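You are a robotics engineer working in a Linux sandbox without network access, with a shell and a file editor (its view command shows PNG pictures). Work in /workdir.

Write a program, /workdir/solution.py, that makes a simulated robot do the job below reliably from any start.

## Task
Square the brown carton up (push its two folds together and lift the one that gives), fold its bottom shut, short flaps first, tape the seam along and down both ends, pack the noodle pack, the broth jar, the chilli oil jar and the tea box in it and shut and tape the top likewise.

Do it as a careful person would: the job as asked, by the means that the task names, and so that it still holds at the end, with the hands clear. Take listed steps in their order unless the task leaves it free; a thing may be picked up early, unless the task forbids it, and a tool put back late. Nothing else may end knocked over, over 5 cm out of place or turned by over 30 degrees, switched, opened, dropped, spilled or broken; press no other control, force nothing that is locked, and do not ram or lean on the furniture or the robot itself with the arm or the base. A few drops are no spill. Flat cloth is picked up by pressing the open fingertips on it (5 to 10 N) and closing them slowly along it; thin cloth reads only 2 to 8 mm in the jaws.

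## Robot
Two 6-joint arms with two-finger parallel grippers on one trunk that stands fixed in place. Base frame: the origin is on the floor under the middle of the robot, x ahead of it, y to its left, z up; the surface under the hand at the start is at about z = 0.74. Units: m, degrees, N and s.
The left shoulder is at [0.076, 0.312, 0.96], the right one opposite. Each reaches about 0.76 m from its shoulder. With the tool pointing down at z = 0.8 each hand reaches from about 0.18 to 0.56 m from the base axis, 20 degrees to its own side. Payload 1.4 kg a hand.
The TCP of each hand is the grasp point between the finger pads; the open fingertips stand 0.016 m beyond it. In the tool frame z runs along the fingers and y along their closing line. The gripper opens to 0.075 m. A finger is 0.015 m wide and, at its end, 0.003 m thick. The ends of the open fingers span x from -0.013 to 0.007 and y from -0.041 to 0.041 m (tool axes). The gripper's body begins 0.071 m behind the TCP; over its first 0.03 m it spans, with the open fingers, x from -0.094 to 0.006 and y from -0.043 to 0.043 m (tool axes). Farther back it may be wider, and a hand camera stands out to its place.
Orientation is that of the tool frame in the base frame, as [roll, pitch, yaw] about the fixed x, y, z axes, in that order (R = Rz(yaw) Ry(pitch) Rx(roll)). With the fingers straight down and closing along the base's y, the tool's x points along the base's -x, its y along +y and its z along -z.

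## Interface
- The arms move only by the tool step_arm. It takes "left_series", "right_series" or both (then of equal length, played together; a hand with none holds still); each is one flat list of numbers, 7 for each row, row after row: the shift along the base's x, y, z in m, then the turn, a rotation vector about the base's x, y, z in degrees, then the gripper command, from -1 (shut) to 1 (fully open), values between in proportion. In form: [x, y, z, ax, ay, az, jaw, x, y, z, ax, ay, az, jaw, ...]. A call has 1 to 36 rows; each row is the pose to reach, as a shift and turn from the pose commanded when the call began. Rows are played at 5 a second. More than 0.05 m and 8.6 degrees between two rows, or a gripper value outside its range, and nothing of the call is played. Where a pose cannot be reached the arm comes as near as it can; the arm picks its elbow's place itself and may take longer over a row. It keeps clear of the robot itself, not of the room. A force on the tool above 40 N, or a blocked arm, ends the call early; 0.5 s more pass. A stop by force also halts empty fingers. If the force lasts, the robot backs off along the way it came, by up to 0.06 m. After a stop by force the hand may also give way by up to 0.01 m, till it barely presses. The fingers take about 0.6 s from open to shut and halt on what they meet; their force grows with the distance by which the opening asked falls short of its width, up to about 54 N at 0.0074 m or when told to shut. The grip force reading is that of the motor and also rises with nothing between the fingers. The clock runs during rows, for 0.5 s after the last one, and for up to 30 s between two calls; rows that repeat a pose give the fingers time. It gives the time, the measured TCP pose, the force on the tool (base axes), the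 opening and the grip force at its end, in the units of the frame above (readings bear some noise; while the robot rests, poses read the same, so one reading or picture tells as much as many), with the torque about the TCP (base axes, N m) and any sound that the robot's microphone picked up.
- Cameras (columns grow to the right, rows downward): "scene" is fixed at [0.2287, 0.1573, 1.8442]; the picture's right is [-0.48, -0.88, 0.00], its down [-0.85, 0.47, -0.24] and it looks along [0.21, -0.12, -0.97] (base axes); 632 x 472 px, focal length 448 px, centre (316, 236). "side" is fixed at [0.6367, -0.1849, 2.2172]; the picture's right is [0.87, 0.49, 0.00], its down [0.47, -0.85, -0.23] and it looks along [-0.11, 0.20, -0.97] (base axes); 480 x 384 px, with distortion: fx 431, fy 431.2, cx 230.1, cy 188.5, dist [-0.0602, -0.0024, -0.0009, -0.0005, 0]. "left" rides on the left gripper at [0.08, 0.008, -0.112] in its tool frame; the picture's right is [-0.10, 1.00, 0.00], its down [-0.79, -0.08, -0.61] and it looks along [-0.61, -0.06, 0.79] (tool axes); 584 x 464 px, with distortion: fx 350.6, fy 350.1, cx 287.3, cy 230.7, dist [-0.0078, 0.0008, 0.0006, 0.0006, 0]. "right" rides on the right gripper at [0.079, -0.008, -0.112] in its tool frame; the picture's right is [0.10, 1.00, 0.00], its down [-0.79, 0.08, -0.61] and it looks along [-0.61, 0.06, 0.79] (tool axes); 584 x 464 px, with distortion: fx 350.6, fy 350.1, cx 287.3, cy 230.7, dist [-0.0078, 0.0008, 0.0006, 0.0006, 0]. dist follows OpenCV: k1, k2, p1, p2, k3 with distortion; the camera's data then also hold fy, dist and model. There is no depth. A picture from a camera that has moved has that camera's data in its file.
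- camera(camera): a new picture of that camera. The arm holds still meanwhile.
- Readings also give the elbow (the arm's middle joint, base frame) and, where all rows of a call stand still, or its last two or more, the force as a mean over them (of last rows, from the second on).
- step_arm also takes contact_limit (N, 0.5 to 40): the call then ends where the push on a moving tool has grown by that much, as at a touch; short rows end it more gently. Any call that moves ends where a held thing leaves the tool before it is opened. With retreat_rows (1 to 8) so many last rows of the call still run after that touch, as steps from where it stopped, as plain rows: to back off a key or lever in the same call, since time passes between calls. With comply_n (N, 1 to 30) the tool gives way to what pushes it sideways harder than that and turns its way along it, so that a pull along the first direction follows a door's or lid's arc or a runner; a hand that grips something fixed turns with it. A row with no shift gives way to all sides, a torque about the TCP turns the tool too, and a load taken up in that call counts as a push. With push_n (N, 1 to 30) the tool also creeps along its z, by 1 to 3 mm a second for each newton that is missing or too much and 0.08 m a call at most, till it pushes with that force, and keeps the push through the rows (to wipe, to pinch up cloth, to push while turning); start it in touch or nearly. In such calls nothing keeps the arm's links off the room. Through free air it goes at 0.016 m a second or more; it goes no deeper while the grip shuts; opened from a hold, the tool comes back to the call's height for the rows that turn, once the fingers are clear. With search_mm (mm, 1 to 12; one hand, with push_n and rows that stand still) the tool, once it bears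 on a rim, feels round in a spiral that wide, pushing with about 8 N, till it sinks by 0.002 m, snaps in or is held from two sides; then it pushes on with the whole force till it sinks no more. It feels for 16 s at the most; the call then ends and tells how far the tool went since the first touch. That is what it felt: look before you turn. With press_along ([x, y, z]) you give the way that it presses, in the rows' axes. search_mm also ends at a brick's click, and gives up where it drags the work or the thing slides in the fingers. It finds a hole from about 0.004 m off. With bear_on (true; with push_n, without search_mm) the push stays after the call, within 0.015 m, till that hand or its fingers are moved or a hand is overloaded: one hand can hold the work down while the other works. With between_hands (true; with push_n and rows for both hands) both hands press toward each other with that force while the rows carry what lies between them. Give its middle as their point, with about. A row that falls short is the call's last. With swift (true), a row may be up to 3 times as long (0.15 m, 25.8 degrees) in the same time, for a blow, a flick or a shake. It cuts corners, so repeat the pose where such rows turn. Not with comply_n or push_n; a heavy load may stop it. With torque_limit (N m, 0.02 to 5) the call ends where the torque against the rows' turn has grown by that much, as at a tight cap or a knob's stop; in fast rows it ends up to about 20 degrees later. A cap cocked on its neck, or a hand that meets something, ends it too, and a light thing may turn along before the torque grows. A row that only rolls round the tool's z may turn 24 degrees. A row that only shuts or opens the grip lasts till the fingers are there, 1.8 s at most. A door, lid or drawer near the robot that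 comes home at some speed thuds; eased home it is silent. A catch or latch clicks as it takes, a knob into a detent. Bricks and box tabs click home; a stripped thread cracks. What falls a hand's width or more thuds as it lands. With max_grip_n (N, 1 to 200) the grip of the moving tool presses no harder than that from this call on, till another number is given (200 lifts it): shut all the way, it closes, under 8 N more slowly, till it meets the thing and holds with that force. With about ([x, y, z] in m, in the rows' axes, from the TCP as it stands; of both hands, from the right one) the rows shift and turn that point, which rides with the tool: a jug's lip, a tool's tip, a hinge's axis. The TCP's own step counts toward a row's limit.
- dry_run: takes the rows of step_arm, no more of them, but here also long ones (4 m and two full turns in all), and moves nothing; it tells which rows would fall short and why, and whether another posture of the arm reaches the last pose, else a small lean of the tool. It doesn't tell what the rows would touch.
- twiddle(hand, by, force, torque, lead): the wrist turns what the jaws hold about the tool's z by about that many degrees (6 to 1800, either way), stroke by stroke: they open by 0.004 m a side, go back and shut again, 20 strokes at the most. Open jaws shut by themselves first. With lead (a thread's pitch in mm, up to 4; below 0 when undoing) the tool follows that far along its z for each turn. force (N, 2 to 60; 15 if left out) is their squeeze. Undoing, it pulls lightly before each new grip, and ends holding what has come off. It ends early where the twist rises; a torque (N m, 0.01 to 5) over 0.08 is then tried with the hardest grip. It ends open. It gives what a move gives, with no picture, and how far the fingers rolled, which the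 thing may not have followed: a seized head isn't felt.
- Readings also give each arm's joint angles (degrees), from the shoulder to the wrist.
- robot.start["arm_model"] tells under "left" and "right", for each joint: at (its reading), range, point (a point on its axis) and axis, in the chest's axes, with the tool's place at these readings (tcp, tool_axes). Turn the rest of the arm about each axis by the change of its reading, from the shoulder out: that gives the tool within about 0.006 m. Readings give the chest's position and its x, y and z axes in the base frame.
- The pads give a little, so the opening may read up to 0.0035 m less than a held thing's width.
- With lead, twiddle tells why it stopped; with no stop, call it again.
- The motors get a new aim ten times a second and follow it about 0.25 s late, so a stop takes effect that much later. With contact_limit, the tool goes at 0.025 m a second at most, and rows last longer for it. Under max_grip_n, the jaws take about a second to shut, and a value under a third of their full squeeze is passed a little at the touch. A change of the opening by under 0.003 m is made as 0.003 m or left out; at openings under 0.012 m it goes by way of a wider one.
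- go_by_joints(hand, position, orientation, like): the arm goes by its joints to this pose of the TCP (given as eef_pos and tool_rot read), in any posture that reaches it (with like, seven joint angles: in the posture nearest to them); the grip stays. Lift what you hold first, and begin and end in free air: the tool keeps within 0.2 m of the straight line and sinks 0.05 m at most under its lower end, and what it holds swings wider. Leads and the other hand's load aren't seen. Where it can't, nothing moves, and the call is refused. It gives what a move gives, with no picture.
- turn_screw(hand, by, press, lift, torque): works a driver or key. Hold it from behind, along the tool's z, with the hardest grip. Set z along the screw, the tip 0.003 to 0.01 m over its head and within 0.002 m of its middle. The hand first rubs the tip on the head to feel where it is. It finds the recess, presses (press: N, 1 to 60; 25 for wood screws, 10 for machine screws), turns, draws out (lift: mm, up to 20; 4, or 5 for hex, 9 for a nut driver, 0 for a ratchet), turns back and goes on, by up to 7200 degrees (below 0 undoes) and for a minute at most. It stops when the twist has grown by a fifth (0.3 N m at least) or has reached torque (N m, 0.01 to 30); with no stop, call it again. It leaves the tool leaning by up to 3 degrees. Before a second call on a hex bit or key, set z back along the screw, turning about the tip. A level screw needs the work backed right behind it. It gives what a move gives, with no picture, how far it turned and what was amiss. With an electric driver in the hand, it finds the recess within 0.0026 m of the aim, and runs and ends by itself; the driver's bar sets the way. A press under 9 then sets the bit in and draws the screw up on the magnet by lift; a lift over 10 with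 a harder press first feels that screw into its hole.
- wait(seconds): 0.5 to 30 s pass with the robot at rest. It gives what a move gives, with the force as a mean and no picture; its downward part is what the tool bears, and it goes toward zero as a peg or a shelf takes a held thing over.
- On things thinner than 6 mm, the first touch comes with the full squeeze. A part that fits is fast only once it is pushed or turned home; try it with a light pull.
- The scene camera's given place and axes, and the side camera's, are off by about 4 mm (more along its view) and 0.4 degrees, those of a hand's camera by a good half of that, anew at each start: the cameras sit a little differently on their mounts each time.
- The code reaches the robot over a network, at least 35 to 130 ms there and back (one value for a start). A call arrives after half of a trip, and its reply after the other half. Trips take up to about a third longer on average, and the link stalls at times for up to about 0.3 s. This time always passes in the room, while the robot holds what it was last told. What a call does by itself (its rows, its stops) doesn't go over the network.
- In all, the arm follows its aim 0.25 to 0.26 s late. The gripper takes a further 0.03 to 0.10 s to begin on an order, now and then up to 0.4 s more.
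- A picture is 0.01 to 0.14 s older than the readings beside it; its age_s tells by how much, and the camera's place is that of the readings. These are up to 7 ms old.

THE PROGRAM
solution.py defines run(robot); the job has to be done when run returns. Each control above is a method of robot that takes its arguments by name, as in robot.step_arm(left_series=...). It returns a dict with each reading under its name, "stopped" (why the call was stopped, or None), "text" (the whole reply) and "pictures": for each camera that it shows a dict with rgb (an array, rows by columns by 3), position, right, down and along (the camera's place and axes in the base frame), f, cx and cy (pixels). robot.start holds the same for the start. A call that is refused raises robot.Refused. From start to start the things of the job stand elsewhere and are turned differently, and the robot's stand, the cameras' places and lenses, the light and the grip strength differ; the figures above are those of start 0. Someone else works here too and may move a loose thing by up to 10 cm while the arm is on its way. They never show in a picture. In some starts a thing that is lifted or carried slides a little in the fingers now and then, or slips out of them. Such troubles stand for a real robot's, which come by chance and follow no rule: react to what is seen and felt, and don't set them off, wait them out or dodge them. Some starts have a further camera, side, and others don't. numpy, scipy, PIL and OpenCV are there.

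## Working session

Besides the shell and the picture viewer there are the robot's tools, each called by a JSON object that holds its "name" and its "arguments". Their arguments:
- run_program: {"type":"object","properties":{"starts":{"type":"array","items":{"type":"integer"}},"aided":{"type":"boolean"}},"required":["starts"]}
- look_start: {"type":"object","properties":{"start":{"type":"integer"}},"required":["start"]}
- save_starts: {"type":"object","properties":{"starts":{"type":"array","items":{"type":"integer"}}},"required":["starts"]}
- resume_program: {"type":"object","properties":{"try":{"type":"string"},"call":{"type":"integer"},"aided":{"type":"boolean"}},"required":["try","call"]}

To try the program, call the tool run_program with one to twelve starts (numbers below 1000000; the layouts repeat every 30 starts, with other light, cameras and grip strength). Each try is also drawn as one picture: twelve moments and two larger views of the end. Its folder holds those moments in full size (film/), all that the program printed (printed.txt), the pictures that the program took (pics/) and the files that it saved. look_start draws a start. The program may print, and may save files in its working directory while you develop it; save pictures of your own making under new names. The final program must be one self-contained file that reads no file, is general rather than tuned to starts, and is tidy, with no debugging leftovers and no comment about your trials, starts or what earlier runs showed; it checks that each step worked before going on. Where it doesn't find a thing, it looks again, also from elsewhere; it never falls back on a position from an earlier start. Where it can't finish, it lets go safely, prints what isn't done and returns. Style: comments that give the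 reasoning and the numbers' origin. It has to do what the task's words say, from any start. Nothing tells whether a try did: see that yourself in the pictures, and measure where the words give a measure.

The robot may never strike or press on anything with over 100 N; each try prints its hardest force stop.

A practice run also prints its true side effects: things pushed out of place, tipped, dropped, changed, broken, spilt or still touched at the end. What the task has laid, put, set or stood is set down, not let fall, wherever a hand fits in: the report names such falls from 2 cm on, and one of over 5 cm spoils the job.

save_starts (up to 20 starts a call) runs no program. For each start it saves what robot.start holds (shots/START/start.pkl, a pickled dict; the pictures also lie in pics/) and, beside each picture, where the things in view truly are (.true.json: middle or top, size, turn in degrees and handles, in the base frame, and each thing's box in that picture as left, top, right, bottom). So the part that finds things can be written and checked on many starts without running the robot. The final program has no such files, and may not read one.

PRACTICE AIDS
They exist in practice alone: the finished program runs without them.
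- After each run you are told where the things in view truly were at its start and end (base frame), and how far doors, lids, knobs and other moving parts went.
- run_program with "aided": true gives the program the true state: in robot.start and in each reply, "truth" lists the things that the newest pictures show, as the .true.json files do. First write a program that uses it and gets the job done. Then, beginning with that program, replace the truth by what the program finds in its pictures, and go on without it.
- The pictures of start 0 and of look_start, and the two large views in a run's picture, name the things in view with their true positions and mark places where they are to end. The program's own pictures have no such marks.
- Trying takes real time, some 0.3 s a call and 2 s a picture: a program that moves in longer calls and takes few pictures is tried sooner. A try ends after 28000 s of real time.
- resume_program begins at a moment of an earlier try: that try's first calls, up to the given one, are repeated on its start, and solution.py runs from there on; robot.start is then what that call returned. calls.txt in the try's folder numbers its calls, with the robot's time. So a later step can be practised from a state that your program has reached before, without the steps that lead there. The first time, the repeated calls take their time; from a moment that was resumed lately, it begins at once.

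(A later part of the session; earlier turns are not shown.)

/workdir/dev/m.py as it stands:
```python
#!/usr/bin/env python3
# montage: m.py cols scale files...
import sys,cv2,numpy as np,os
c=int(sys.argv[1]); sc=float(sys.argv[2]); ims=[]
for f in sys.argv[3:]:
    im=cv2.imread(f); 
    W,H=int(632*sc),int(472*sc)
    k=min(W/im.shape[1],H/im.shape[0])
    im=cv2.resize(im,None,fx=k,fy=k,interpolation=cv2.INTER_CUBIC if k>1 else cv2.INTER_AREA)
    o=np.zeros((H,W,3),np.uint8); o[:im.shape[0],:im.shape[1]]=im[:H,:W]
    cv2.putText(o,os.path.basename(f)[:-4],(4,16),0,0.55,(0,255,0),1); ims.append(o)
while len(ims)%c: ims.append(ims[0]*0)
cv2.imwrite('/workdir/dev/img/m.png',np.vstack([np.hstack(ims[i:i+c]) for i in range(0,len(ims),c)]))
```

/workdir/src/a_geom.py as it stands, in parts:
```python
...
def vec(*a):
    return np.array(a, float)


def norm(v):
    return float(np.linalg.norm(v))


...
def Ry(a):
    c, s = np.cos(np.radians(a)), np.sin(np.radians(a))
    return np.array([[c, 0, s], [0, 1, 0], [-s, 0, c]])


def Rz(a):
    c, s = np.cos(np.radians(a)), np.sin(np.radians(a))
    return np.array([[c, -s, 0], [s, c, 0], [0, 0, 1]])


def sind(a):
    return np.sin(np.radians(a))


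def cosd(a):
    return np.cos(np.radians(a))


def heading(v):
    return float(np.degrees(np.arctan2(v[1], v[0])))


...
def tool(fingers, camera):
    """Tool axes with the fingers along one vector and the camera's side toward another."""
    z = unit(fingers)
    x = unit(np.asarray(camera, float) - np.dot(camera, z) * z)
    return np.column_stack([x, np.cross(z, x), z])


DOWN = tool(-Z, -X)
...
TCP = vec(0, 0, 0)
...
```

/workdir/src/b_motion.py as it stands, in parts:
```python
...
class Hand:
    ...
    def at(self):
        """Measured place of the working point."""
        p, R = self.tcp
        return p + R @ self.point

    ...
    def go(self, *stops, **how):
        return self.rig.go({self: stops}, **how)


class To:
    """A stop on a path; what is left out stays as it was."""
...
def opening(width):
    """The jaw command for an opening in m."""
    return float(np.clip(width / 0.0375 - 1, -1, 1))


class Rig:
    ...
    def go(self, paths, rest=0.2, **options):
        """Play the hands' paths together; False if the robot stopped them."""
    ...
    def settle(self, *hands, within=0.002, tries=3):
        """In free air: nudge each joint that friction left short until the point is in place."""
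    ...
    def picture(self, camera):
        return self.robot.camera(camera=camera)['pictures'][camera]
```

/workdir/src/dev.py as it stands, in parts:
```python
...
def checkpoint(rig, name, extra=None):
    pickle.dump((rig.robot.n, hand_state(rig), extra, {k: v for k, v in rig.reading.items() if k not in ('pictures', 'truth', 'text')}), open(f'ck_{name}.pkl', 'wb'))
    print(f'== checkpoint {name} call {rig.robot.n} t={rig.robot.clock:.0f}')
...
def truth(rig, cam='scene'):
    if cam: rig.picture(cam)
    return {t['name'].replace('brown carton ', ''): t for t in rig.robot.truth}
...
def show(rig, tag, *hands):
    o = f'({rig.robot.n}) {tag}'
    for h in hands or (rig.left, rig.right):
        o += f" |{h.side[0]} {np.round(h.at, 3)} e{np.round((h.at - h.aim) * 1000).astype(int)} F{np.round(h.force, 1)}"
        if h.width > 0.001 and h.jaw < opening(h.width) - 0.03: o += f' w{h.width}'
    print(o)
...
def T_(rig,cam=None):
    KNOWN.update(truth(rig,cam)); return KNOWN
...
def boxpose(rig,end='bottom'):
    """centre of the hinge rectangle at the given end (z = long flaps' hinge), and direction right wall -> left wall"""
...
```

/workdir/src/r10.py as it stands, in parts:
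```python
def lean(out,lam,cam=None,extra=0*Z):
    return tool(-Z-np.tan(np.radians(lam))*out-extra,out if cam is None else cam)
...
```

```bash
cd /workdir
cat src/t2.py; ls dev/img; cat dev/gunview.py | head -30
```

```text
ROLLER=vec(.141,-.05,0); GRIP=vec(-.05,-.0174,.004)
def gun_axes(d,phi):
    gx=-Z*cosd(phi)-d*sind(phi); gz=np.cross(Z,d); return np.column_stack([gx,np.cross(gz,gx),gz])
def gun(rig):
    t=truth(rig,None); g=t['red tape gun']; return g['centre'],g['yaw'],g['tilt'],t.get('inside',{}).get('top')
def main(rig, T):
    L,R=rig.left,rig.right
    R.load=(4.3,T.T@(vec(.012,-.005,.005)-GRIP)); d=Rz(135)@X
    A=vec(.57,-.11,.765); 
    s,p,Rt=lookat('left',vec(.50,.16,.93),vec(.53,-.07,.77)); print(s); L.point=TCP
    rig.go({R:[To(A+.05*Z,gun_axes(d,30)@T)],L:[To(p,Rt,by_joints=True,jaw=1)]}); rig.settle(R); show(rig,'over',R); truth(rig); print(gun(rig))
    rig.picture('left')
    R.go(To(A,speed=.04),To(push=-8*Z),rest=1); show(rig,'press',R); rig.picture('left')
    for k in (.03,.06,.10,.14):
        R.go(To(A+k*d,push=-8*Z+2*d,speed=.04),rest=.6); show(rig,f'run{k}',R); print(gun(rig))
    rig.picture('left'); truth(rig)
    checkpoint(rig,'laid',T)
    B=R.at
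    for phi in (0,-20,-35,-45,-55):
        R.go(To(B,gun_axes(d,phi)@T,push=-6*Z),rest=.6); show(rig,f'phi{phi}',R)
        if phi in (-35,-55): rig.picture('left')
    R.go(To(B+.03*Z+.03*d,push=0*Z,speed=.04),rest=.6); show(rig,'lift',R); rig.picture('left')
    R.go(To(B+.1*Z+.05*d,gun_axes(d,0)@T,speed=.06),rest=.6); show(rig,'lift',R); rig.picture('left'); truth(rig); print(gun(rig)); print([k for k in truth(rig,None)])
lay0.png
lay1.png
m.png
m2.png
mont.png
z.png
import sys,json,pickle,numpy as np,cv2
sys.path.insert(0,'dev'); from lay import *
def load(f):
    p=json.load(open(f+'.json')); p={k:np.array(v) if isinstance(v,list) else v for k,v in p.items()}; p['rgb']=cv2.imread(f+'.png')[:,:,::-1]; return p
def gv(p,g,z,res=0.0005):
    a=np.radians(g['yaw']); u=np.array([np.cos(a),np.sin(a),0]); v=np.array([-np.sin(a),np.cos(a),0])
    B,A=np.meshgrid(np.arange(0.09,-0.09,-res),np.arange(-0.18,0.18,res),indexing='ij')
    P=np.array(g['centre'])*[1,1,0]+A[...,None]*u+B[...,None]*v+[0,0,z]
    uv=proj(p,P).astype(np.float32)
    im=cv2.remap(p['rgb'][:,:,::-1].copy(),uv[...,0],uv[...,1],cv2.INTER_CUBIC)
    im=(255*(im/255.)**0.7).astype(np.uint8)
    for x in np.arange(-0.15,0.16,0.05): cv2.line(im,(int((x+.18)/res),0),(int((x+.18)/res),8),(0,255,0),1)
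    f=lambda x,y:(int((x+.18)/res),int((.09-y)/res))
    cv2.rectangle(im,f(-.1535,.0625),f(.1535,-.0625),(255,0,255),1)
    h=np.array(g['handles'][0])-g['centre']; cv2.circle(im,f(h@u,h@v),3,(0,255,0),1)
    return im
if __name__=='__main__':
    ims=[]
    for s,c,z in ((0,'scene',.798),(17,'scene',.798),(25,'scene',.798),(1,'scene',.743),(16,'scene',.743),(23,'scene',.743)):
        d=pickle.load(open(f'shots/{s}/start.pkl','rb')); ims.append(gv(d['pictures'][c],truth(s)['red tape gun'],z))
    cv2.imwrite('dev/img/m.png',np.hstack([np.vstack(ims[:3]),np.vstack(ims[3:])]))
    H=[]
    for s in range(30):
        g=truth(s).get('red tape gun')
        if g: a=np.radians(g['yaw']); h=np.array(g['handles'][0])-g['centre']; H.append([h[0]*np.cos(a)+h[1]*np.sin(a),-h[0]*np.sin(a)+h[1]*np.cos(a)])
    print(np.mean(H,0),np.std(H,0))
```

```bash
cd /workdir; ls runs/015_start0/*.jpg runs/017_start0/*.jpg; cat dev/z.py; python3 dev/m.py 3 1.0 $(ls runs/017_start0/*left.jpg | head -5) runs/015_start0/*right.jpg
```

```text
runs/015_start0/c0001_scene.jpg
runs/015_start0/c0014_scene.jpg
runs/015_start0/c0017_right.jpg
runs/015_start0/c0027_scene.jpg
runs/017_start0/c0030_scene.jpg
runs/017_start0/c0031_left.jpg
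runs/017_start0/c0033_left.jpg
runs/017_start0/c0038_left.jpg
runs/017_start0/c0039_scene.jpg
runs/017_start0/c0043_left.jpg
runs/017_start0/c0046_left.jpg
runs/017_start0/c0048_left.jpg
runs/017_start0/c0050_left.jpg
runs/017_start0/c0051_scene.jpg
#!/usr/bin/env python3
# z.py cols scale  file:x0,y0,x1,y1 ...
import sys,cv2,numpy as np,os
c=int(sys.argv[1]); sc=float(sys.argv[2]); ims=[]
for a in sys.argv[3:]:
    f,b=a.split(':'); x0,y0,x1,y1=map(int,b.split(','))
    im=cv2.imread(f)[y0:y1,x0:x1]; im=(255*(im/255.)**0.7).astype(np.uint8)
    im=cv2.resize(im,None,fx=sc,fy=sc,interpolation=cv2.INTER_CUBIC)
    cv2.putText(im,os.path.basename(f)[:-4],(4,16),0,0.55,(0,255,0),1); ims.append(im)
H=max(i.shape[0] for i in ims);W=max(i.shape[1] for i in ims)
ims=[np.pad(i,((0,H-i.shape[0]),(0,W-i.shape[1]),(0,0))) for i in ims]
while len(ims)%c: ims.append(ims[0]*0)
cv2.imwrite('/workdir/dev/img/m.png',np.vstack([np.hstack(ims[i:i+c]) for i in range(0,len(ims),c)]))
```

View /workdir/dev/img/m.png

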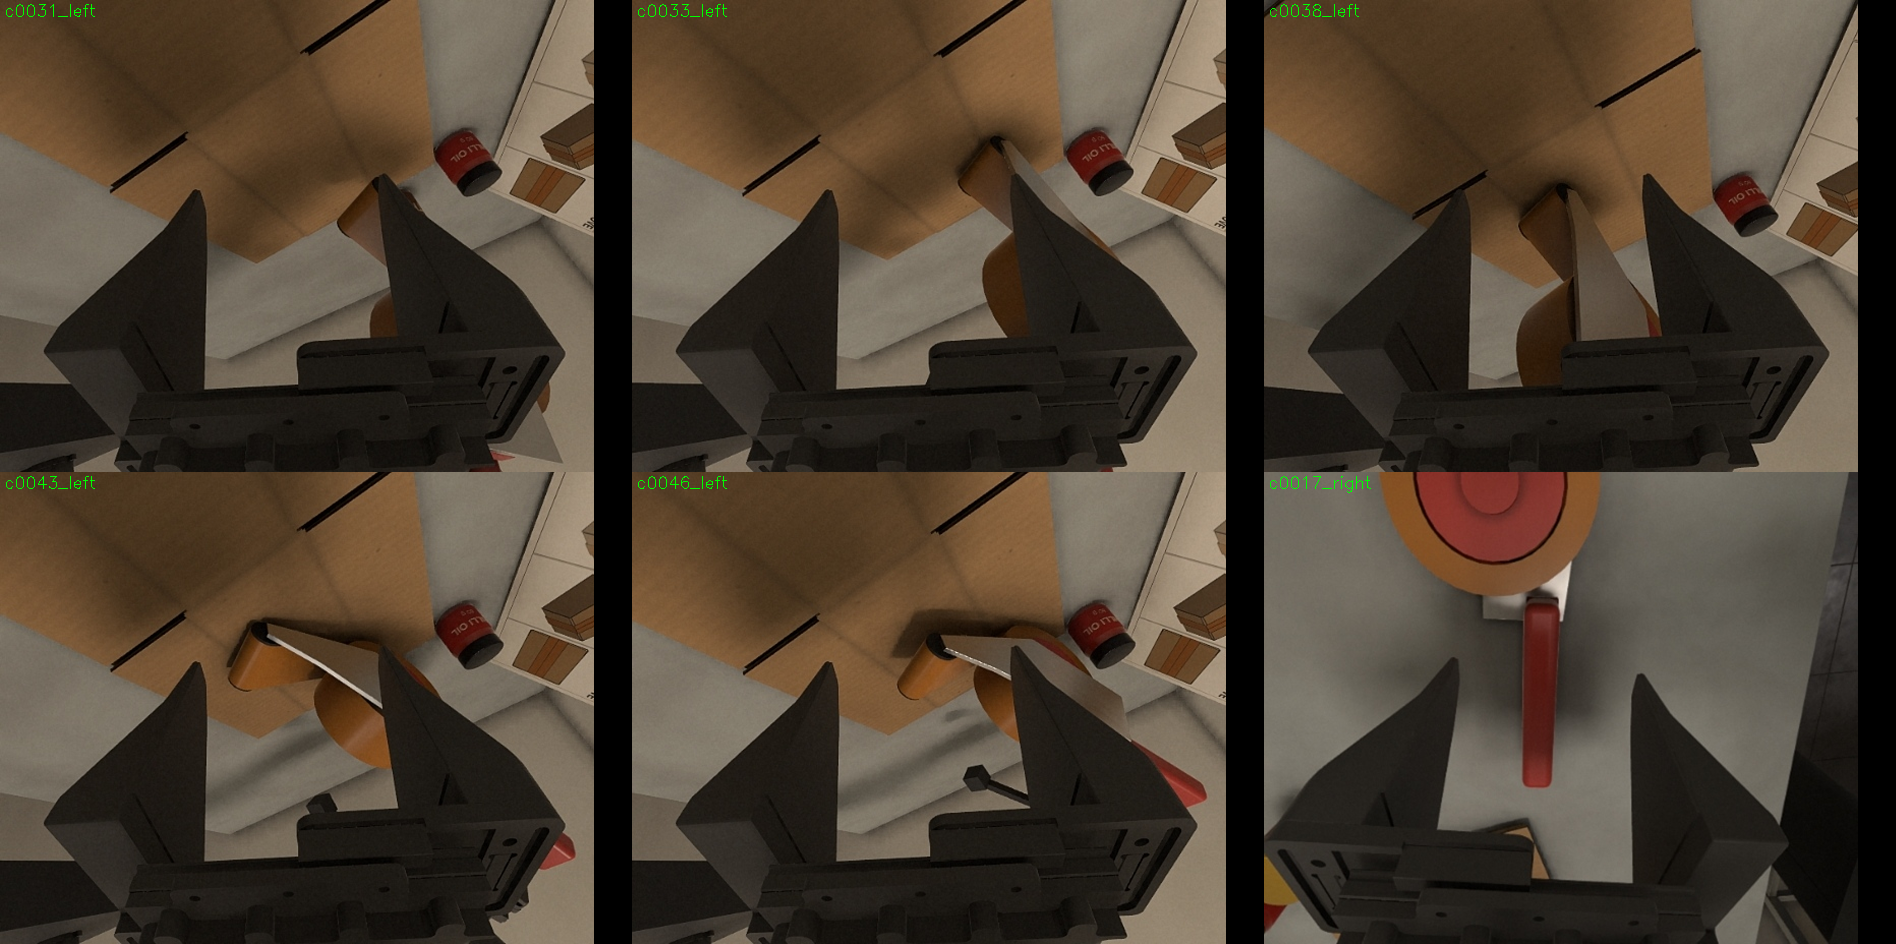

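```bash
cd /workdir; cat > src/tl.py <<'E'
ROLLER=vec(.141,-.05,0); GRIP=vec(-.05,-.0174,.004)
def lean(out,lam,cam=None,extra=0*Z):
    return tool(-Z-np.tan(np.radians(lam))*out-extra,out if cam is None else cam)
def gun_axes(d,phi):
    gx=-Z*cosd(phi)-d*sind(phi); gz=np.cross(Z,d); return np.column_stack([gx,np.cross(gz,gx),gz])
def gun(rig):
    g=T_(rig)['red tape gun']; return np.array(g['centre']),g['yaw'],g['tilt']
def ang(rig):
    t=truth(rig,None); return ' '.join(f"{''.join(w[0] for w in k.split())}={v['now']:.0f}" for k,v in sorted(t.items()) if 'now' in v and ('bottom' in k and 'left' not in k and 'right' not in k))
def box(rig):
    t=truth(rig,None); i=t.get('inside'); b=t.get('brown carton')
    return f"box {i and i['top']} {i and i['yaw']} tilt {b and b['tilt']} {ang(rig)}"
def gunerr(rig,T):
    R=rig.right; p,A=R.tcp; G=A@T.T; c=p-G@GRIP; t=truth(rig,None).get('red tape gun')
    return '' if t is None else f"gun err {np.round((np.array(t['centre'])-c)*1000).astype(int)} yaw {t['yaw']} vs {heading(G[:,0]):.0f} tilt {t['tilt']} vs {np.degrees(np.arccos(G[2,2])):.0f}"
E
cat > src/t3.py <<'E'
def main(rig, extra):
    L,R=rig.left,rig.right
    T_(rig,'scene'); C,d=boxpose(rig); n=np.cross(d,Z); c,yaw,_=gun(rig); G=Rz(yaw)
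    T=tool(vec(sind(10),0,-cosd(10)),-X); R.point=TCP
    p=c+G@GRIP
    R.go(To(vec(.3,-.3,.98),Ry(-20)@DOWN,by_joints=True,jaw=1),To(p+.08*Z,G@T)); rig.settle(R); R.go(To(p,speed=.08)); rig.settle(R); R.go(To(jaw=-1),rest=1,max_grip_n=200)
    R.load=(4.3,T.T@(vec(.012,-.005,.005)-GRIP))
    G2=Rz(-95); p2=vec(.40,-.40,p[2])
    R.go(To(p+.05*Z,speed=.08),To(p2+.05*Z,G2@T),To(p2,speed=.05)); R.load=(0,TCP); R.go(To(jaw=1),rest=.8); R.go(To(p2+.1*Z))
    truth(rig); c,yaw,tl=gun(rig); print(c,yaw,tl); G=Rz(yaw)
    T=tool(vec(sind(15),0,-cosd(15)),X); p=c+G@GRIP
    R.go(To(p+.1*Z,G@T,by_joints=True,spin=60)); rig.settle(R); R.go(To(p,speed=.08)); rig.settle(R); R.go(To(jaw=-1),rest=1)
    R.load=(4.3,T.T@(vec(.012,-.005,.005)-GRIP)); R.go(To(p+.15*Z,speed=.08))
    R.point=T.T@(ROLLER-GRIP)
    R.go(To(C-.19*d+.02*Z,gun_axes(d,0)@T,by_joints=True),To(C-.16*d-.05*Z)); rig.settle(R); show(rig,'gun',R); truth(rig); print(gunerr(rig,T))
    checkpoint(rig,'gun',(C,d,T))
    RL=lean(d,40); A=C+.03*d
    L.go(To(A+.075*Z,RL,jaw=opening(.05))); rig.settle(L)
    L.go(To(A+.035*Z,speed=.05),To(A+.004*Z,push=-12*Z,jaw=opening(.03),speed=.04),rest=.6); show(rig,'hold',L); print(box(rig))
    L.go(To(A+.004*Z,push=-16*Z),rest=.6); show(rig,'hold',L); print(box(rig))
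    rig.picture('left'); rig.picture('right'); truth(rig); checkpoint(rig,'hold',(C,d,T))
E
./mk tl.py,t3.py 031 long; python3 dev/stub.py | tail -1
```

```text
resume 031_start0 133
slack 
```

{"name": "resume_program", "arguments": {"try": "runs/031_start0", "call": 133, "aided": true}}

```text
start 0: the program ran to its end; ended at 284 s after 1 calls; force stops 0; side effects: none; picture: runs/032_start0/film.png
truly, at the start (base frame, m): brown carton middle [0.494, 0.032, 0.742], turned -79.0 degrees; noodle pack middle [0.526, 0.315, 0.761], turned 98.0 degrees; brown carton inside top [0.455, 0.024, 0.813], turned -79.0 degrees; broth jar middle [0.611, -0.252, 0.773], turned -84.0 degrees; chilli oil jar middle [0.682, -0.185, 0.769], turned -12.0 degrees; tea box middle [0.739, 0.296, 0.77], turned -172.0 degrees; red tape gun middle [0.588, -0.437, 0.769], turned -8.0 degrees; brown carton right bottom flap middle [0.453, -0.16, 0.744], turned to -0.0 degrees (shut 90.0, open 0.0); brown carton back bottom flap middle [0.441, -0.121, 0.751], turned to 0.0 degrees (shut 90.0, open 0.0)
truly, at the end (base frame, m): brown carton middle [0.34, -0.046, 0.856], turned -36.0 degrees; noodle pack middle [0.526, 0.315, 0.761], turned 98.0 degrees; brown carton inside top [0.382, 0.012, 0.896], turned -36.0 degrees; broth jar middle [0.611, -0.252, 0.773], turned -84.0 degrees; chilli oil jar middle [0.682, -0.185, 0.769], turned -12.0 degrees; tea box middle [0.739, 0.296, 0.77], turned -172.0 degrees; brown carton back bottom flap middle [0.413, 0.043, 0.924], turned to 53.2 degrees (shut 90.0, open 0.0); brown carton front bottom flap middle [0.357, -0.023, 0.924], turned to 53.1 degrees (shut 90.0, open 0.0); brown carton back wall middle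 [0.43, 0.066, 0.856], turned to 92.8 degrees (shut 90.0, open 0.0); brown carton left bottom flap middle [0.323, 0.054, 0.896], turned to 94.1 degrees (shut 90.0, open 0.0); brown carton right bottom flap middle [0.447, -0.034, 0.897], turned to 92.5 degrees (shut 90.0, open 0.0); brown carton left wall middle [0.295, 0.076, 0.856], turned to 87.2 degrees (shut 90.0, open 0.0); brown carton back top flap middle [0.43, 0.066, 0.775], turned to -0.6 degrees (shut 90.0, open 0.0); brown carton right wall middle [0.475, -0.056, 0.856], turned to 87.2 degrees (shut 90.0, open 0.0); brown carton front top flap middle [0.341, -0.045, 0.775], turned to 2.0 degrees (shut 90.0, open 0.0); brown carton left top flap middle [0.295, 0.076, 0.779], turned to -0.3 degrees (shut 90.0, open 0.0)
truly, parts that move: brown carton right bottom flap turns from 90 (shut) to 0 (open) degrees: -0 at the start, -0 to 94.9 on the way, 92.5 at the end; brown carton back bottom flap turns from 90 (shut) to 0 (open) degrees: 0 at the start, -3.3 to 90.4 on the way, 53.2 at the end; brown carton front bottom flap turns from 90 (shut) to 0 (open) degrees: 0 at the start, 0 to 90.5 on the way, 53.1 at the end; brown carton back wall turns from 90 (shut) to 0 (open) degrees: 92.8 at the start, 92.8 to 92.8 on the way, 92.8 at the end; brown carton left bottom flap turns from 90 (shut) to 0 (open) degrees: 95.4 at the start, 94.1 to 95.4 on the way, 94.1 at the end; brown carton left wall turns from 90 (shut) to 0 (open) degrees: 87.2 at the start, 87.2 to 87.2 on the way, 87.2 at the end; brown carton right wall turns from 90 (shut) to 0 (open) degrees: 87.2 at the start, 87.2 to 87.2 on the way, 87.2 at the end; brown carton back top flap turns from 90 (shut) to 0 (open) degrees: 1.2 at the start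, -0.6 to 1.2 on the way, -0.6 at the end
  File "solution.py", line 419, in run
    try: main(rig, extra)
         ~~~~^^^^^^^^^^^^
  File "solution.py", line 483, in main
    T_(rig,'scene'); C,d=boxpose(rig); n=np.cross(d,Z); c,yaw,_=gun(rig); G=Rz(yaw)
                                                                ~~~^^^^^
  File "solution.py", line 472, in gun
    g=T_(rig)['red tape gun']; return np.array(g['centre']),g['yaw'],g['tilt']
      ~~~~~~~^^^^^^^^^^^^^^^^
KeyError: 'red tape gun'

slack
```

```bash
cd /workdir; sed -i "s/    T_(rig,'scene'); C,d=boxpose(rig); n=np.cross(d,Z); c,yaw,_=gun(rig); G=Rz(yaw)/    KNOWN['red tape gun']=dict(centre=[.588,-.437,.769],yaw=-8,tilt=0); T_(rig,'scene'); C,d=boxpose(rig); n=np.cross(d,Z); c,yaw,_=gun(rig); G=Rz(yaw)/; s/    truth(rig); c,yaw,tl=gun(rig); print/    KNOWN['red tape gun']=dict(centre=p2-G2@GRIP,yaw=-95,tilt=-1); T_(rig,'right'); c,yaw,tl=gun(rig); print/" src/t3.py; ./mk tl.py,t3.py 031 long; python3 dev/stub.py | tail -1
```

```text
resume 031_start0 133
slack 
```

{"name": "resume_program", "arguments": {"try": "runs/031_start0", "call": 133, "aided": true}}

```text
start 0: the program ran to its end; ended at 345 s after 33 calls; force stops 0; side effects: kit carton back bottom is still touched; kit carton front bottom is still touched; kit gun is still touched; picture: runs/033_start0/film.png
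truly, at the start (base frame, m): brown carton middle [0.494, 0.032, 0.742], turned -79.0 degrees; noodle pack middle [0.526, 0.315, 0.761], turned 98.0 degrees; brown carton inside top [0.455, 0.024, 0.813], turned -79.0 degrees; broth jar middle [0.611, -0.252, 0.773], turned -84.0 degrees; chilli oil jar middle [0.682, -0.185, 0.769], turned -12.0 degrees; tea box middle [0.739, 0.296, 0.77], turned -172.0 degrees; red tape gun middle [0.588, -0.437, 0.769], turned -8.0 degrees; brown carton right bottom flap middle [0.453, -0.16, 0.744], turned to -0.0 degrees (shut 90.0, open 0.0); brown carton back bottom flap middle [0.441, -0.121, 0.751], turned to 0.0 degrees (shut 90.0, open 0.0)
truly, at the end (base frame, m): brown carton middle [0.342, -0.044, 0.856], turned -36.0 degrees; noodle pack middle [0.526, 0.315, 0.761], turned 98.0 degrees; brown carton inside top [0.384, 0.014, 0.896], turned -36.0 degrees; broth jar middle [0.611, -0.252, 0.773], turned -84.0 degrees; chilli oil jar middle [0.682, -0.185, 0.769], turned -12.0 degrees; tea box middle [0.739, 0.296, 0.77], turned -172.0 degrees; brown carton left bottom flap middle [0.324, 0.055, 0.896], turned to 94.2 degrees (shut 90.0, open 0.0); brown carton back bottom flap middle [0.41, 0.039, 0.903], turned to 89.1 degrees (shut 90.0, open 0.0); brown carton front bottom flap middle [0.363, -0.016, 0.902], turned to 90.5 degrees (shut 90.0, open 0.0); red tape gun middle [0.548, -0.117, 0.988], turned 170.0 degrees; brown carton left wall middle [0.296, 0.078, 0.856], turned to 87.2 degrees (shut 90.0, open 0.0); brown carton back wall middle [0.432, 0.068, 0.856], turned to 92.8 degrees (shut 90.0, open 0.0); brown carton right bottom flap middle [0.449, -0.032, 0.897], turned to 92.5 degrees (shut 90.0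, open 0.0); brown carton right wall middle [0.477, -0.054, 0.856], turned to 87.2 degrees (shut 90.0, open 0.0); brown carton right top flap middle [0.477, -0.054, 0.779], turned to 0.6 degrees (shut 90.0, open 0.0); carton leaflet middle [0.837, -0.116, 0.873], turned -86.0 degrees
truly, parts that move: brown carton right bottom flap turns from 90 (shut) to 0 (open) degrees: -0 at the start, -0 to 92.5 on the way, 92.5 at the end; brown carton back bottom flap turns from 90 (shut) to 0 (open) degrees: 0 at the start, 0 to 89.1 on the way, 89.1 at the end; brown carton front bottom flap turns from 90 (shut) to 0 (open) degrees: 53.1 at the start, 53.1 to 90.5 on the way, 90.5 at the end; brown carton back wall turns from 90 (shut) to 0 (open) degrees: 92.8 at the start, 92.8 to 92.8 on the way, 92.8 at the end; brown carton left bottom flap turns from 90 (shut) to 0 (open) degrees: 94.1 at the start, 94.1 to 94.2 on the way, 94.2 at the end; brown carton left wall turns from 90 (shut) to 0 (open) degrees: 87.2 at the start, 87.2 to 87.2 on the way, 87.2 at the end; brown carton back top flap turns from 90 (shut) to 0 (open) degrees: -0.6 at the start, -0.6 to 1.1 on the way, 1.1 at the end; brown carton right wall turns from 90 (shut) to 0 (open) degrees: 87.2 at the start, 87.2 to 87.2 on the way, 87.2 at the end
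[ 0.412 -0.45   0.769] -98.0 0
(158) gun |r [ 0.513 -0.084  0.852] e[-1  0  0] F[ 0.4  0.1 -0.2] w0.0218
gun err [-5 -3 -6] yaw 170.0 vs -36 tilt 88 vs 90
== checkpoint gun call 159 t=337
(162) hold |l [0.361 0.032 0.911] e[0 4 5] F[  3.6  -3.8 -16.4]
box [0.384, 0.014, 0.896] -36.0 tilt None bbf=89 fbf=90
(163) hold |l [0.359 0.033 0.905] e[-2  5 -1] F[  2.2  -2.3 -18. ]
box [0.384, 0.014, 0.896] -36.0 tilt None bbf=89 fbf=90
== checkpoint hold call 166 t=344
slack
```

```bash
cd /workdir; python3 dev/m.py 3 1.0 $(ls runs/033_start0/*.jpg | tail -3)
```

```text
(no output)
```

View /workdir/dev/img/m.png

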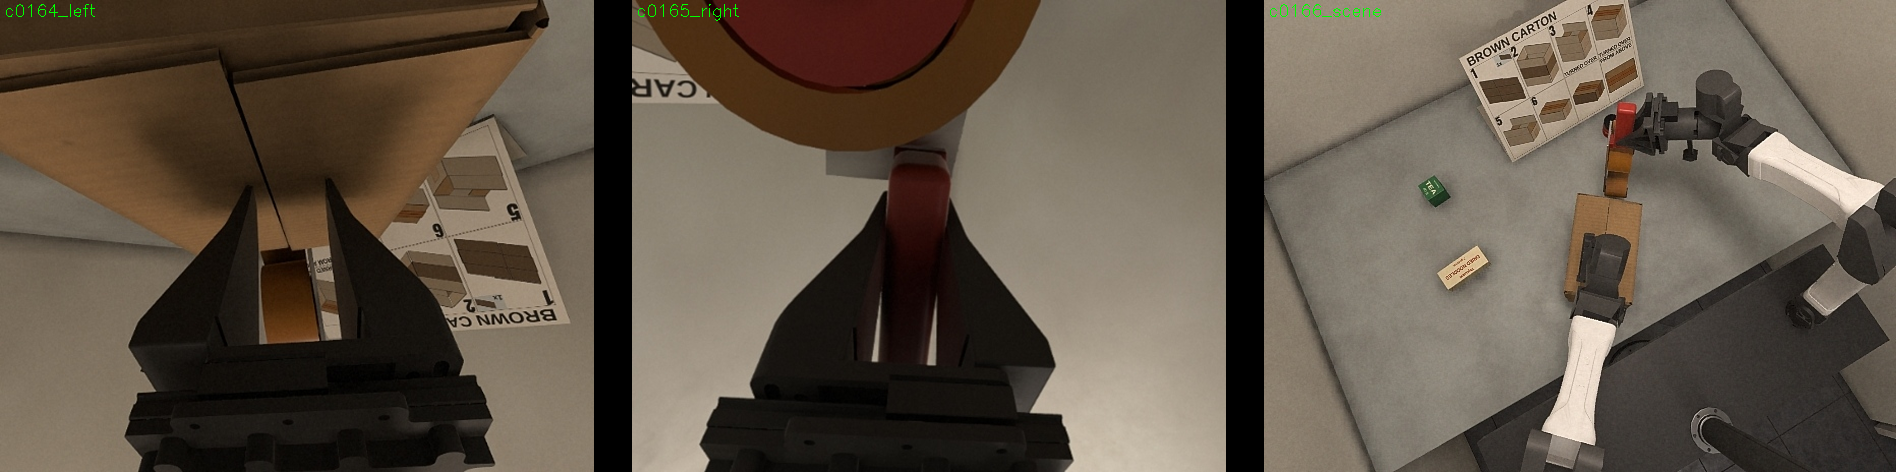

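```bash
cd /workdir
cat > src/t4.py <<'E'
def main(rig, extra):
    L,R=rig.left,rig.right; C,d,T=extra; n=np.cross(d,Z); T_(rig,'scene')
    P=lambda s,z:C+s*d+z*Z
    def rep(tag):
        a=R.at-C; f=R.force; print(f'({rig.robot.n}) {tag} s{a@d:.3f} l{a@n:.3f} z{a[2]:.3f} F{np.round([f@d,f@n,f[2]],1)}',box(rig),gunerr(rig,T)[:22])
    R.go(To(P(-.124,-.05),speed=.03),To(push=5*d),rest=1); rep('wall')
    for z in (-.03,-.01,.002):
        R.go(To(P(-.124,z),push=5*d+Z,speed=.03),rest=.4); rep('up')
    for a in (30,60,90):
        R.go(To(P(-.112-.0125*cosd(a),.002+.0125*sind(a)),push=5*(d*cosd(a)-Z*sind(a))+(d*sind(a)+Z*cosd(a)),speed=.03),rest=.4); rep(f'corner{a}')
    for s in (-.09,-.06,-.03):
        R.go(To(P(s,.0145),push=-6*Z+2*d,speed=.03),rest=.4); rep('top')
    rig.picture('left'); rig.picture('scene'); rig.picture('side'); checkpoint(rig,'half',(C,d,T))
    L.go(To(push=0*Z),To(L.aim+.05*Z+.04*d,speed=.04),rest=1); rep('Lfree'); rig.picture('left'); rig.picture('scene'); rig.picture('side')
E
./mk tl.py,t4.py 033 hold; python3 dev/stub.py | tail -1
```

```text
resume 033_start0 166
slack 
```

{"name": "resume_program", "arguments": {"try": "runs/033_start0", "call": 166, "aided": true}}

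```text
start 0: the program ran to its end; ended at 369 s after 18 calls; force stops 0; side effects: kit gun is still touched; picture: runs/034_start0/film.png
truly, at the start (base frame, m): brown carton middle [0.494, 0.032, 0.742], turned -79.0 degrees; noodle pack middle [0.526, 0.315, 0.761], turned 98.0 degrees; brown carton inside top [0.455, 0.024, 0.813], turned -79.0 degrees; broth jar middle [0.611, -0.252, 0.773], turned -84.0 degrees; chilli oil jar middle [0.682, -0.185, 0.769], turned -12.0 degrees; tea box middle [0.739, 0.296, 0.77], turned -172.0 degrees; red tape gun middle [0.588, -0.437, 0.769], turned -8.0 degrees; brown carton right bottom flap middle [0.453, -0.16, 0.744], turned to -0.0 degrees (shut 90.0, open 0.0); brown carton back bottom flap middle [0.441, -0.121, 0.751], turned to 0.0 degrees (shut 90.0, open 0.0)
truly, at the end (base frame, m): brown carton middle [0.241, 0.047, 0.856], turned -52.0 degrees; noodle pack middle [0.526, 0.315, 0.761], turned 98.0 degrees; brown carton inside top [0.297, 0.091, 0.896], turned -52.0 degrees; broth jar middle [0.611, -0.252, 0.773], turned -84.0 degrees; chilli oil jar middle [0.682, -0.185, 0.769], turned -12.0 degrees; tea box middle [0.739, 0.296, 0.77], turned -172.0 degrees; brown carton right bottom flap middle [0.343, 0.032, 0.897], turned to 92.6 degrees (shut 90.0, open 0.0); brown carton back bottom flap middle [0.324, 0.115, 0.903], turned to 89.1 degrees (shut 90.0, open 0.0); red tape gun middle [0.423, -0.047, 1.003], turned -162.0 degrees; brown carton front bottom flap middle [0.269, 0.069, 0.902], turned to 90.5 degrees (shut 90.0, open 0.0); brown carton right wall middle [0.366, 0.004, 0.856], turned to 90.7 degrees (shut 90.0, open 0.0); brown carton back wall middle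 [0.352, 0.137, 0.856], turned to 89.3 degrees (shut 90.0, open 0.0); brown carton left bottom flap middle [0.25, 0.152, 0.896], turned to 94.1 degrees (shut 90.0, open 0.0); brown carton right top flap middle [0.366, 0.005, 0.779], turned to 0.6 degrees (shut 90.0, open 0.0)
truly, parts that move: brown carton right bottom flap turns from 90 (shut) to 0 (open) degrees: -0 at the start, -0 to 92.6 on the way, 92.6 at the end; brown carton back bottom flap turns from 90 (shut) to 0 (open) degrees: 0 at the start, 0 to 89.1 on the way, 89.1 at the end; brown carton front bottom flap turns from 90 (shut) to 0 (open) degrees: 53.1 at the start, 53.1 to 90.5 on the way, 90.5 at the end; brown carton back wall turns from 90 (shut) to 0 (open) degrees: 92.8 at the start, 89.3 to 92.8 on the way, 89.3 at the end; brown carton left bottom flap turns from 90 (shut) to 0 (open) degrees: 94.1 at the start, 94.1 to 94.3 on the way, 94.1 at the end; brown carton left wall turns from 90 (shut) to 0 (open) degrees: 87.2 at the start, 87.2 to 90.7 on the way, 90.7 at the end; brown carton back top flap turns from 90 (shut) to 0 (open) degrees: -0.6 at the start, -0.6 to 1.1 on the way, 1.1 at the end; brown carton right wall turns from 90 (shut) to 0 (open) degrees: 87.2 at the start, 87.2 to 90.7 on the way, 90.7 at the end
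(168) wall s-0.131 l0.000 z-0.052 F[ 5.7 -0.2  0.9] box [0.384, 0.014, 0.896] -36.0 tilt 90 bbf=89 fbf=90 gun err [-3 -7 -7] yaw
  (169) heard: rip
(169) up s-0.131 l0.002 z-0.032 F[ 5.9 -0.8  2.4] box [0.384, 0.014, 0.896] -36.0 tilt 90 bbf=89 fbf=90 gun err [-4 -7 -7] yaw
  (170) heard: rip
(170) up s-0.131 l0.003 z-0.011 F[5.5 0.3 1.9] box [0.384, 0.014, 0.896] -36.0 tilt 90 bbf=89 fbf=90 gun err [-3 -7 -7] yaw
(171) up s-0.131 l0.003 z0.002 F[5.3 0.3 1.7] box [0.384, 0.014, 0.896] -36.0 tilt 90 bbf=89 fbf=90 gun err [-3 -7 -7] yaw
  (172) heard: rip
(172) corner30 s-0.127 l0.002 z0.010 F[ 4.7  0.7 -1.9] box [0.384, 0.014, 0.896] -36.0 tilt 90 bbf=89 fbf=90 gun err [-3 -7 -6] yaw
(173) corner60 s-0.127 l0.000 z0.009 F[ 4.4 -0.2 -2.5] box [0.384, 0.014, 0.896] -36.0 tilt 90 bbf=89 fbf=90 gun err [-4 -6 -6] yaw
(174) corner90 s-0.132 l-0.014 z-0.004 F[ 2.   2.2 -3. ] box [0.384, 0.014, 0.896] -36.0 tilt 90 bbf=89 fbf=90 gun err [-4 -5 -6] yaw
(175) top s-0.130 l-0.020 z-0.017 F[ 5.9 -0.9  0.4] box [0.384, 0.014, 0.896] -36.0 tilt 90 bbf=89 fbf=90 gun err [-3 -7 -6] yaw
(176) top s-0.126 l-0.019 z-0.014 F[ 8.4 -1.2  1.1] box [0.384, 0.014, 0.896] -36.0 tilt 90 bbf=89 fbf=90 gun err [-2 -8 -7] yaw
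(177) top s-0.120 l-0.022 z-0.011 F[10.7 -1.6  1.2] box [0.383, 0.013, 0.896] -36.0 tilt 90 bbf=89 fbf=90 gun err [-1 -9 -7] yaw
== checkpoint half call 180 t=363
  (181) heard: snap
(181) Lfree s-0.004 l-0.036 z-0.027 F[ 0.2 -1.8  0.7] box None None tilt 90 bbf=89 fbf=90 gun err [-5 -5 -7] yaw
slack
```

```bash
cd /workdir; python3 dev/m.py 3 1.0 $(ls runs/034_start0/*.jpg | tail -6)
```

```text
(no output)
```

View /workdir/dev/img/m.png

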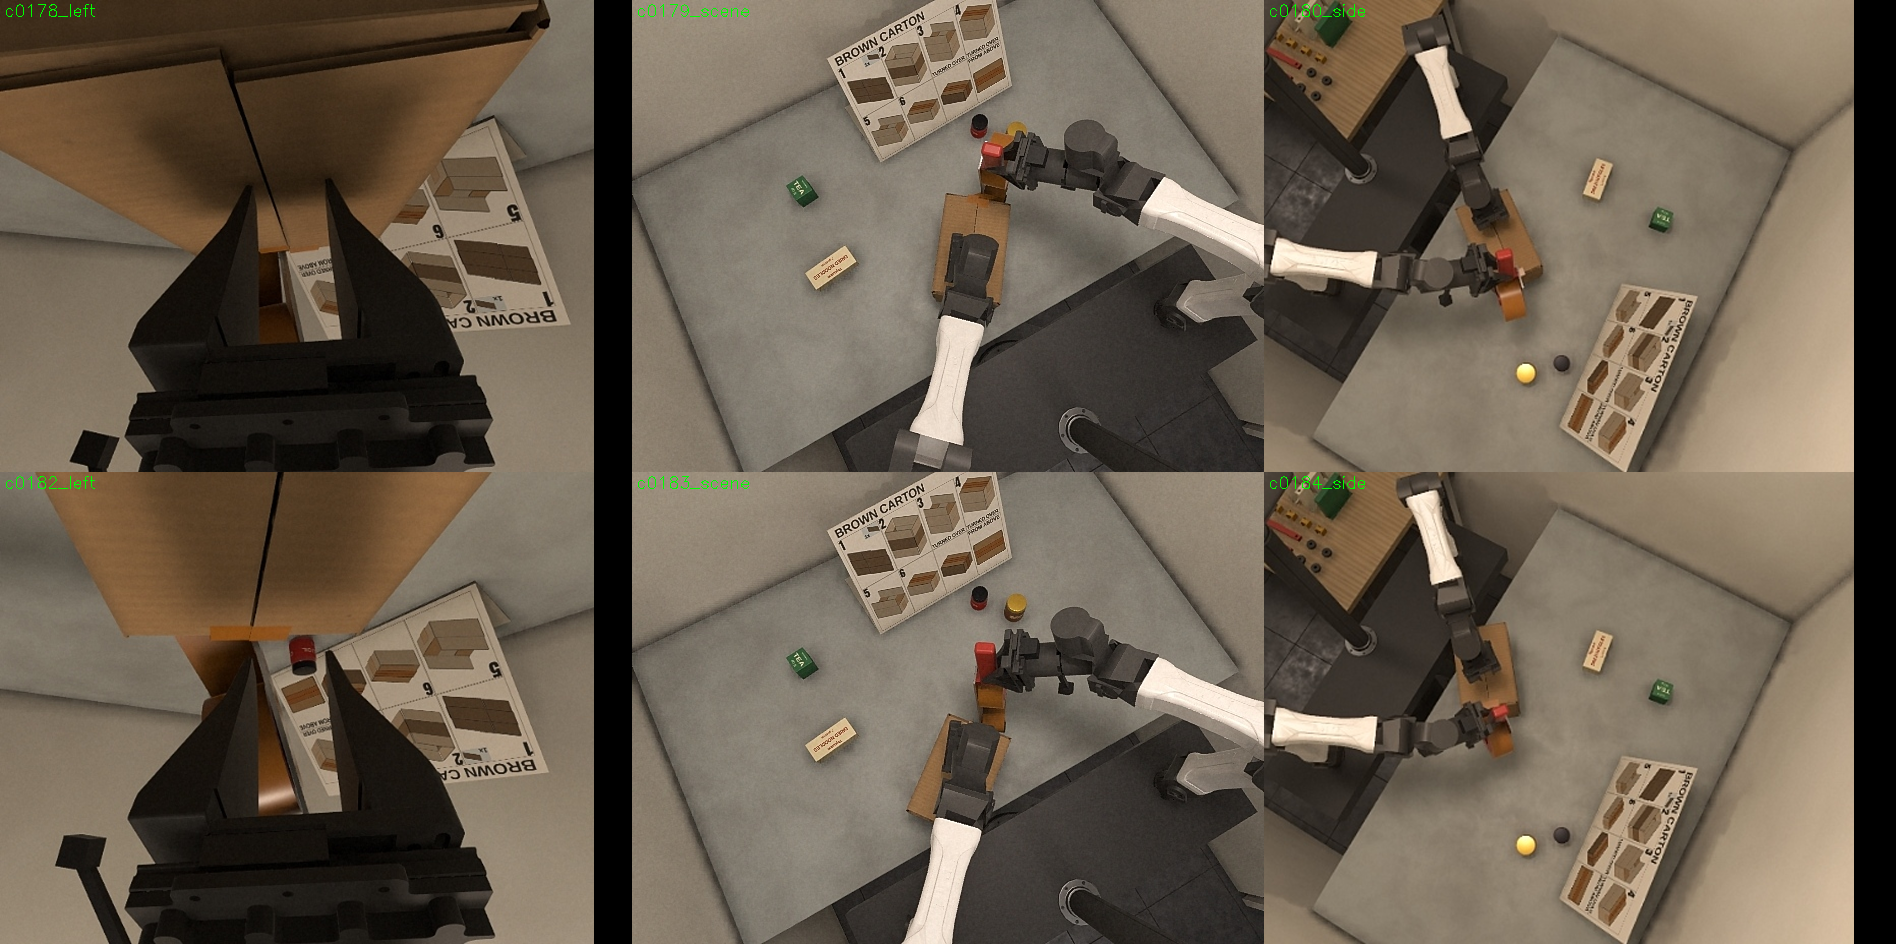

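```bash
cd /workdir
cat > src/t5.py <<'E'
def main(rig, extra):
    L,R=rig.left,rig.right; C,d,T=extra; n=np.cross(d,Z); T_(rig,'scene')
    P=lambda s,z:C+s*d+z*Z
    def rep(tag):
        a=R.at-C; f=R.force; print(f'({rig.robot.n}) {tag} s{a@d:.3f} l{a@n:.3f} z{a[2]:.3f} F{np.round([f@d,f@n,f[2]],1)}',box(rig),gunerr(rig,T)[7:22])
    def roll(p,normal,F,phi=None,speed=.03):
        f=R.force; f=f-(f@normal)*normal; f*=min(1,4/norm(f))
        return R.go(To(p+normal*((R.at-p)@normal),None if phi is None else gun_axes(d,phi)@T,push=F*normal+f,speed=speed,spin=20),rest=.2)
    R.go(To(P(-.124,-.05),speed=.03),To(push=5*d),rest=1); rep('wall')
    for z in (-.03,-.012): roll(P(0,z),d,5); rep('up')
    s0=(R.at-C)@d
    while z<.04:
        z+=.006; R.go(To(P(s0,z),push=3.5*d+2*Z,speed=.03),rest=.2); rep('corner')
        if (R.at-C)@d>s0+.008: break
    R.go(To(P(max(s0+.025,(R.at-C)@d),R.at[2]-C[2]),push=-3*Z+2*d,speed=.03),rest=.2); rep('over')
    for s in (-.085,-.06): roll(P(s,0),-Z,6); rep('top')
    rig.picture('left'); checkpoint(rig,'half',(C,d,T))
    B=C+.05*n+.0*d; RL=lean(n,40,d,.7*d)
    L.go(To(push=0*Z),To(L.aim+.03*Z,speed=.05),To(B+.03*Z,RL,jaw=-1),To(B+.002*Z,speed=.04),To(push=-16*Z),rest=.6); show(rig,'hold',L); rep('L')
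    for s,phi in ((-.03,12),(0,25),(.03,38),(.06,50),(.09,62)): roll(P(s,0),-Z,6,phi); rep('top')
    rig.picture('scene'); checkpoint(rig,'top',(C,d,T))
    z0=R.at[2]-C[2]
    while s<.15:
        s+=.007; R.go(To(P(s,z0),push=-6*Z+2*d,speed=.03),rest=.2); rep('edge')
        if R.at[2]-C[2]<z0-.008: break
    s1=(R.at-C)@d
    R.go(To(P(s1,z0-.022),push=-2*d-2*Z,speed=.03),rest=.2); rep('under')
    for z in (-.04,-.065): roll(P(0,z0+z),-d,5); rep('down')
    rig.picture('scene'); checkpoint(rig,'down',(C,d,T))
    for phi in (54,46,38,30):
        roll(R.at,-d,5,phi); rep(f'phi{phi}')
        if 'snap' in rig.reading['text']: break
    R.go(To(R.at+.03*d,push=0*Z,speed=.03),rest=.4); rep('off')
    rig.picture('scene'); rig.picture('left'); checkpoint(rig,'cut',(C,d,T))
E
./mk tl.py,t5.py 033 hold; python3 dev/stub.py | tail -1
```

```text
resume 033_start0 166
slack 183r:9 184r:10 186r:3 188r:-14 189r:-32 190r:-61 191r:-70 192r:3
```

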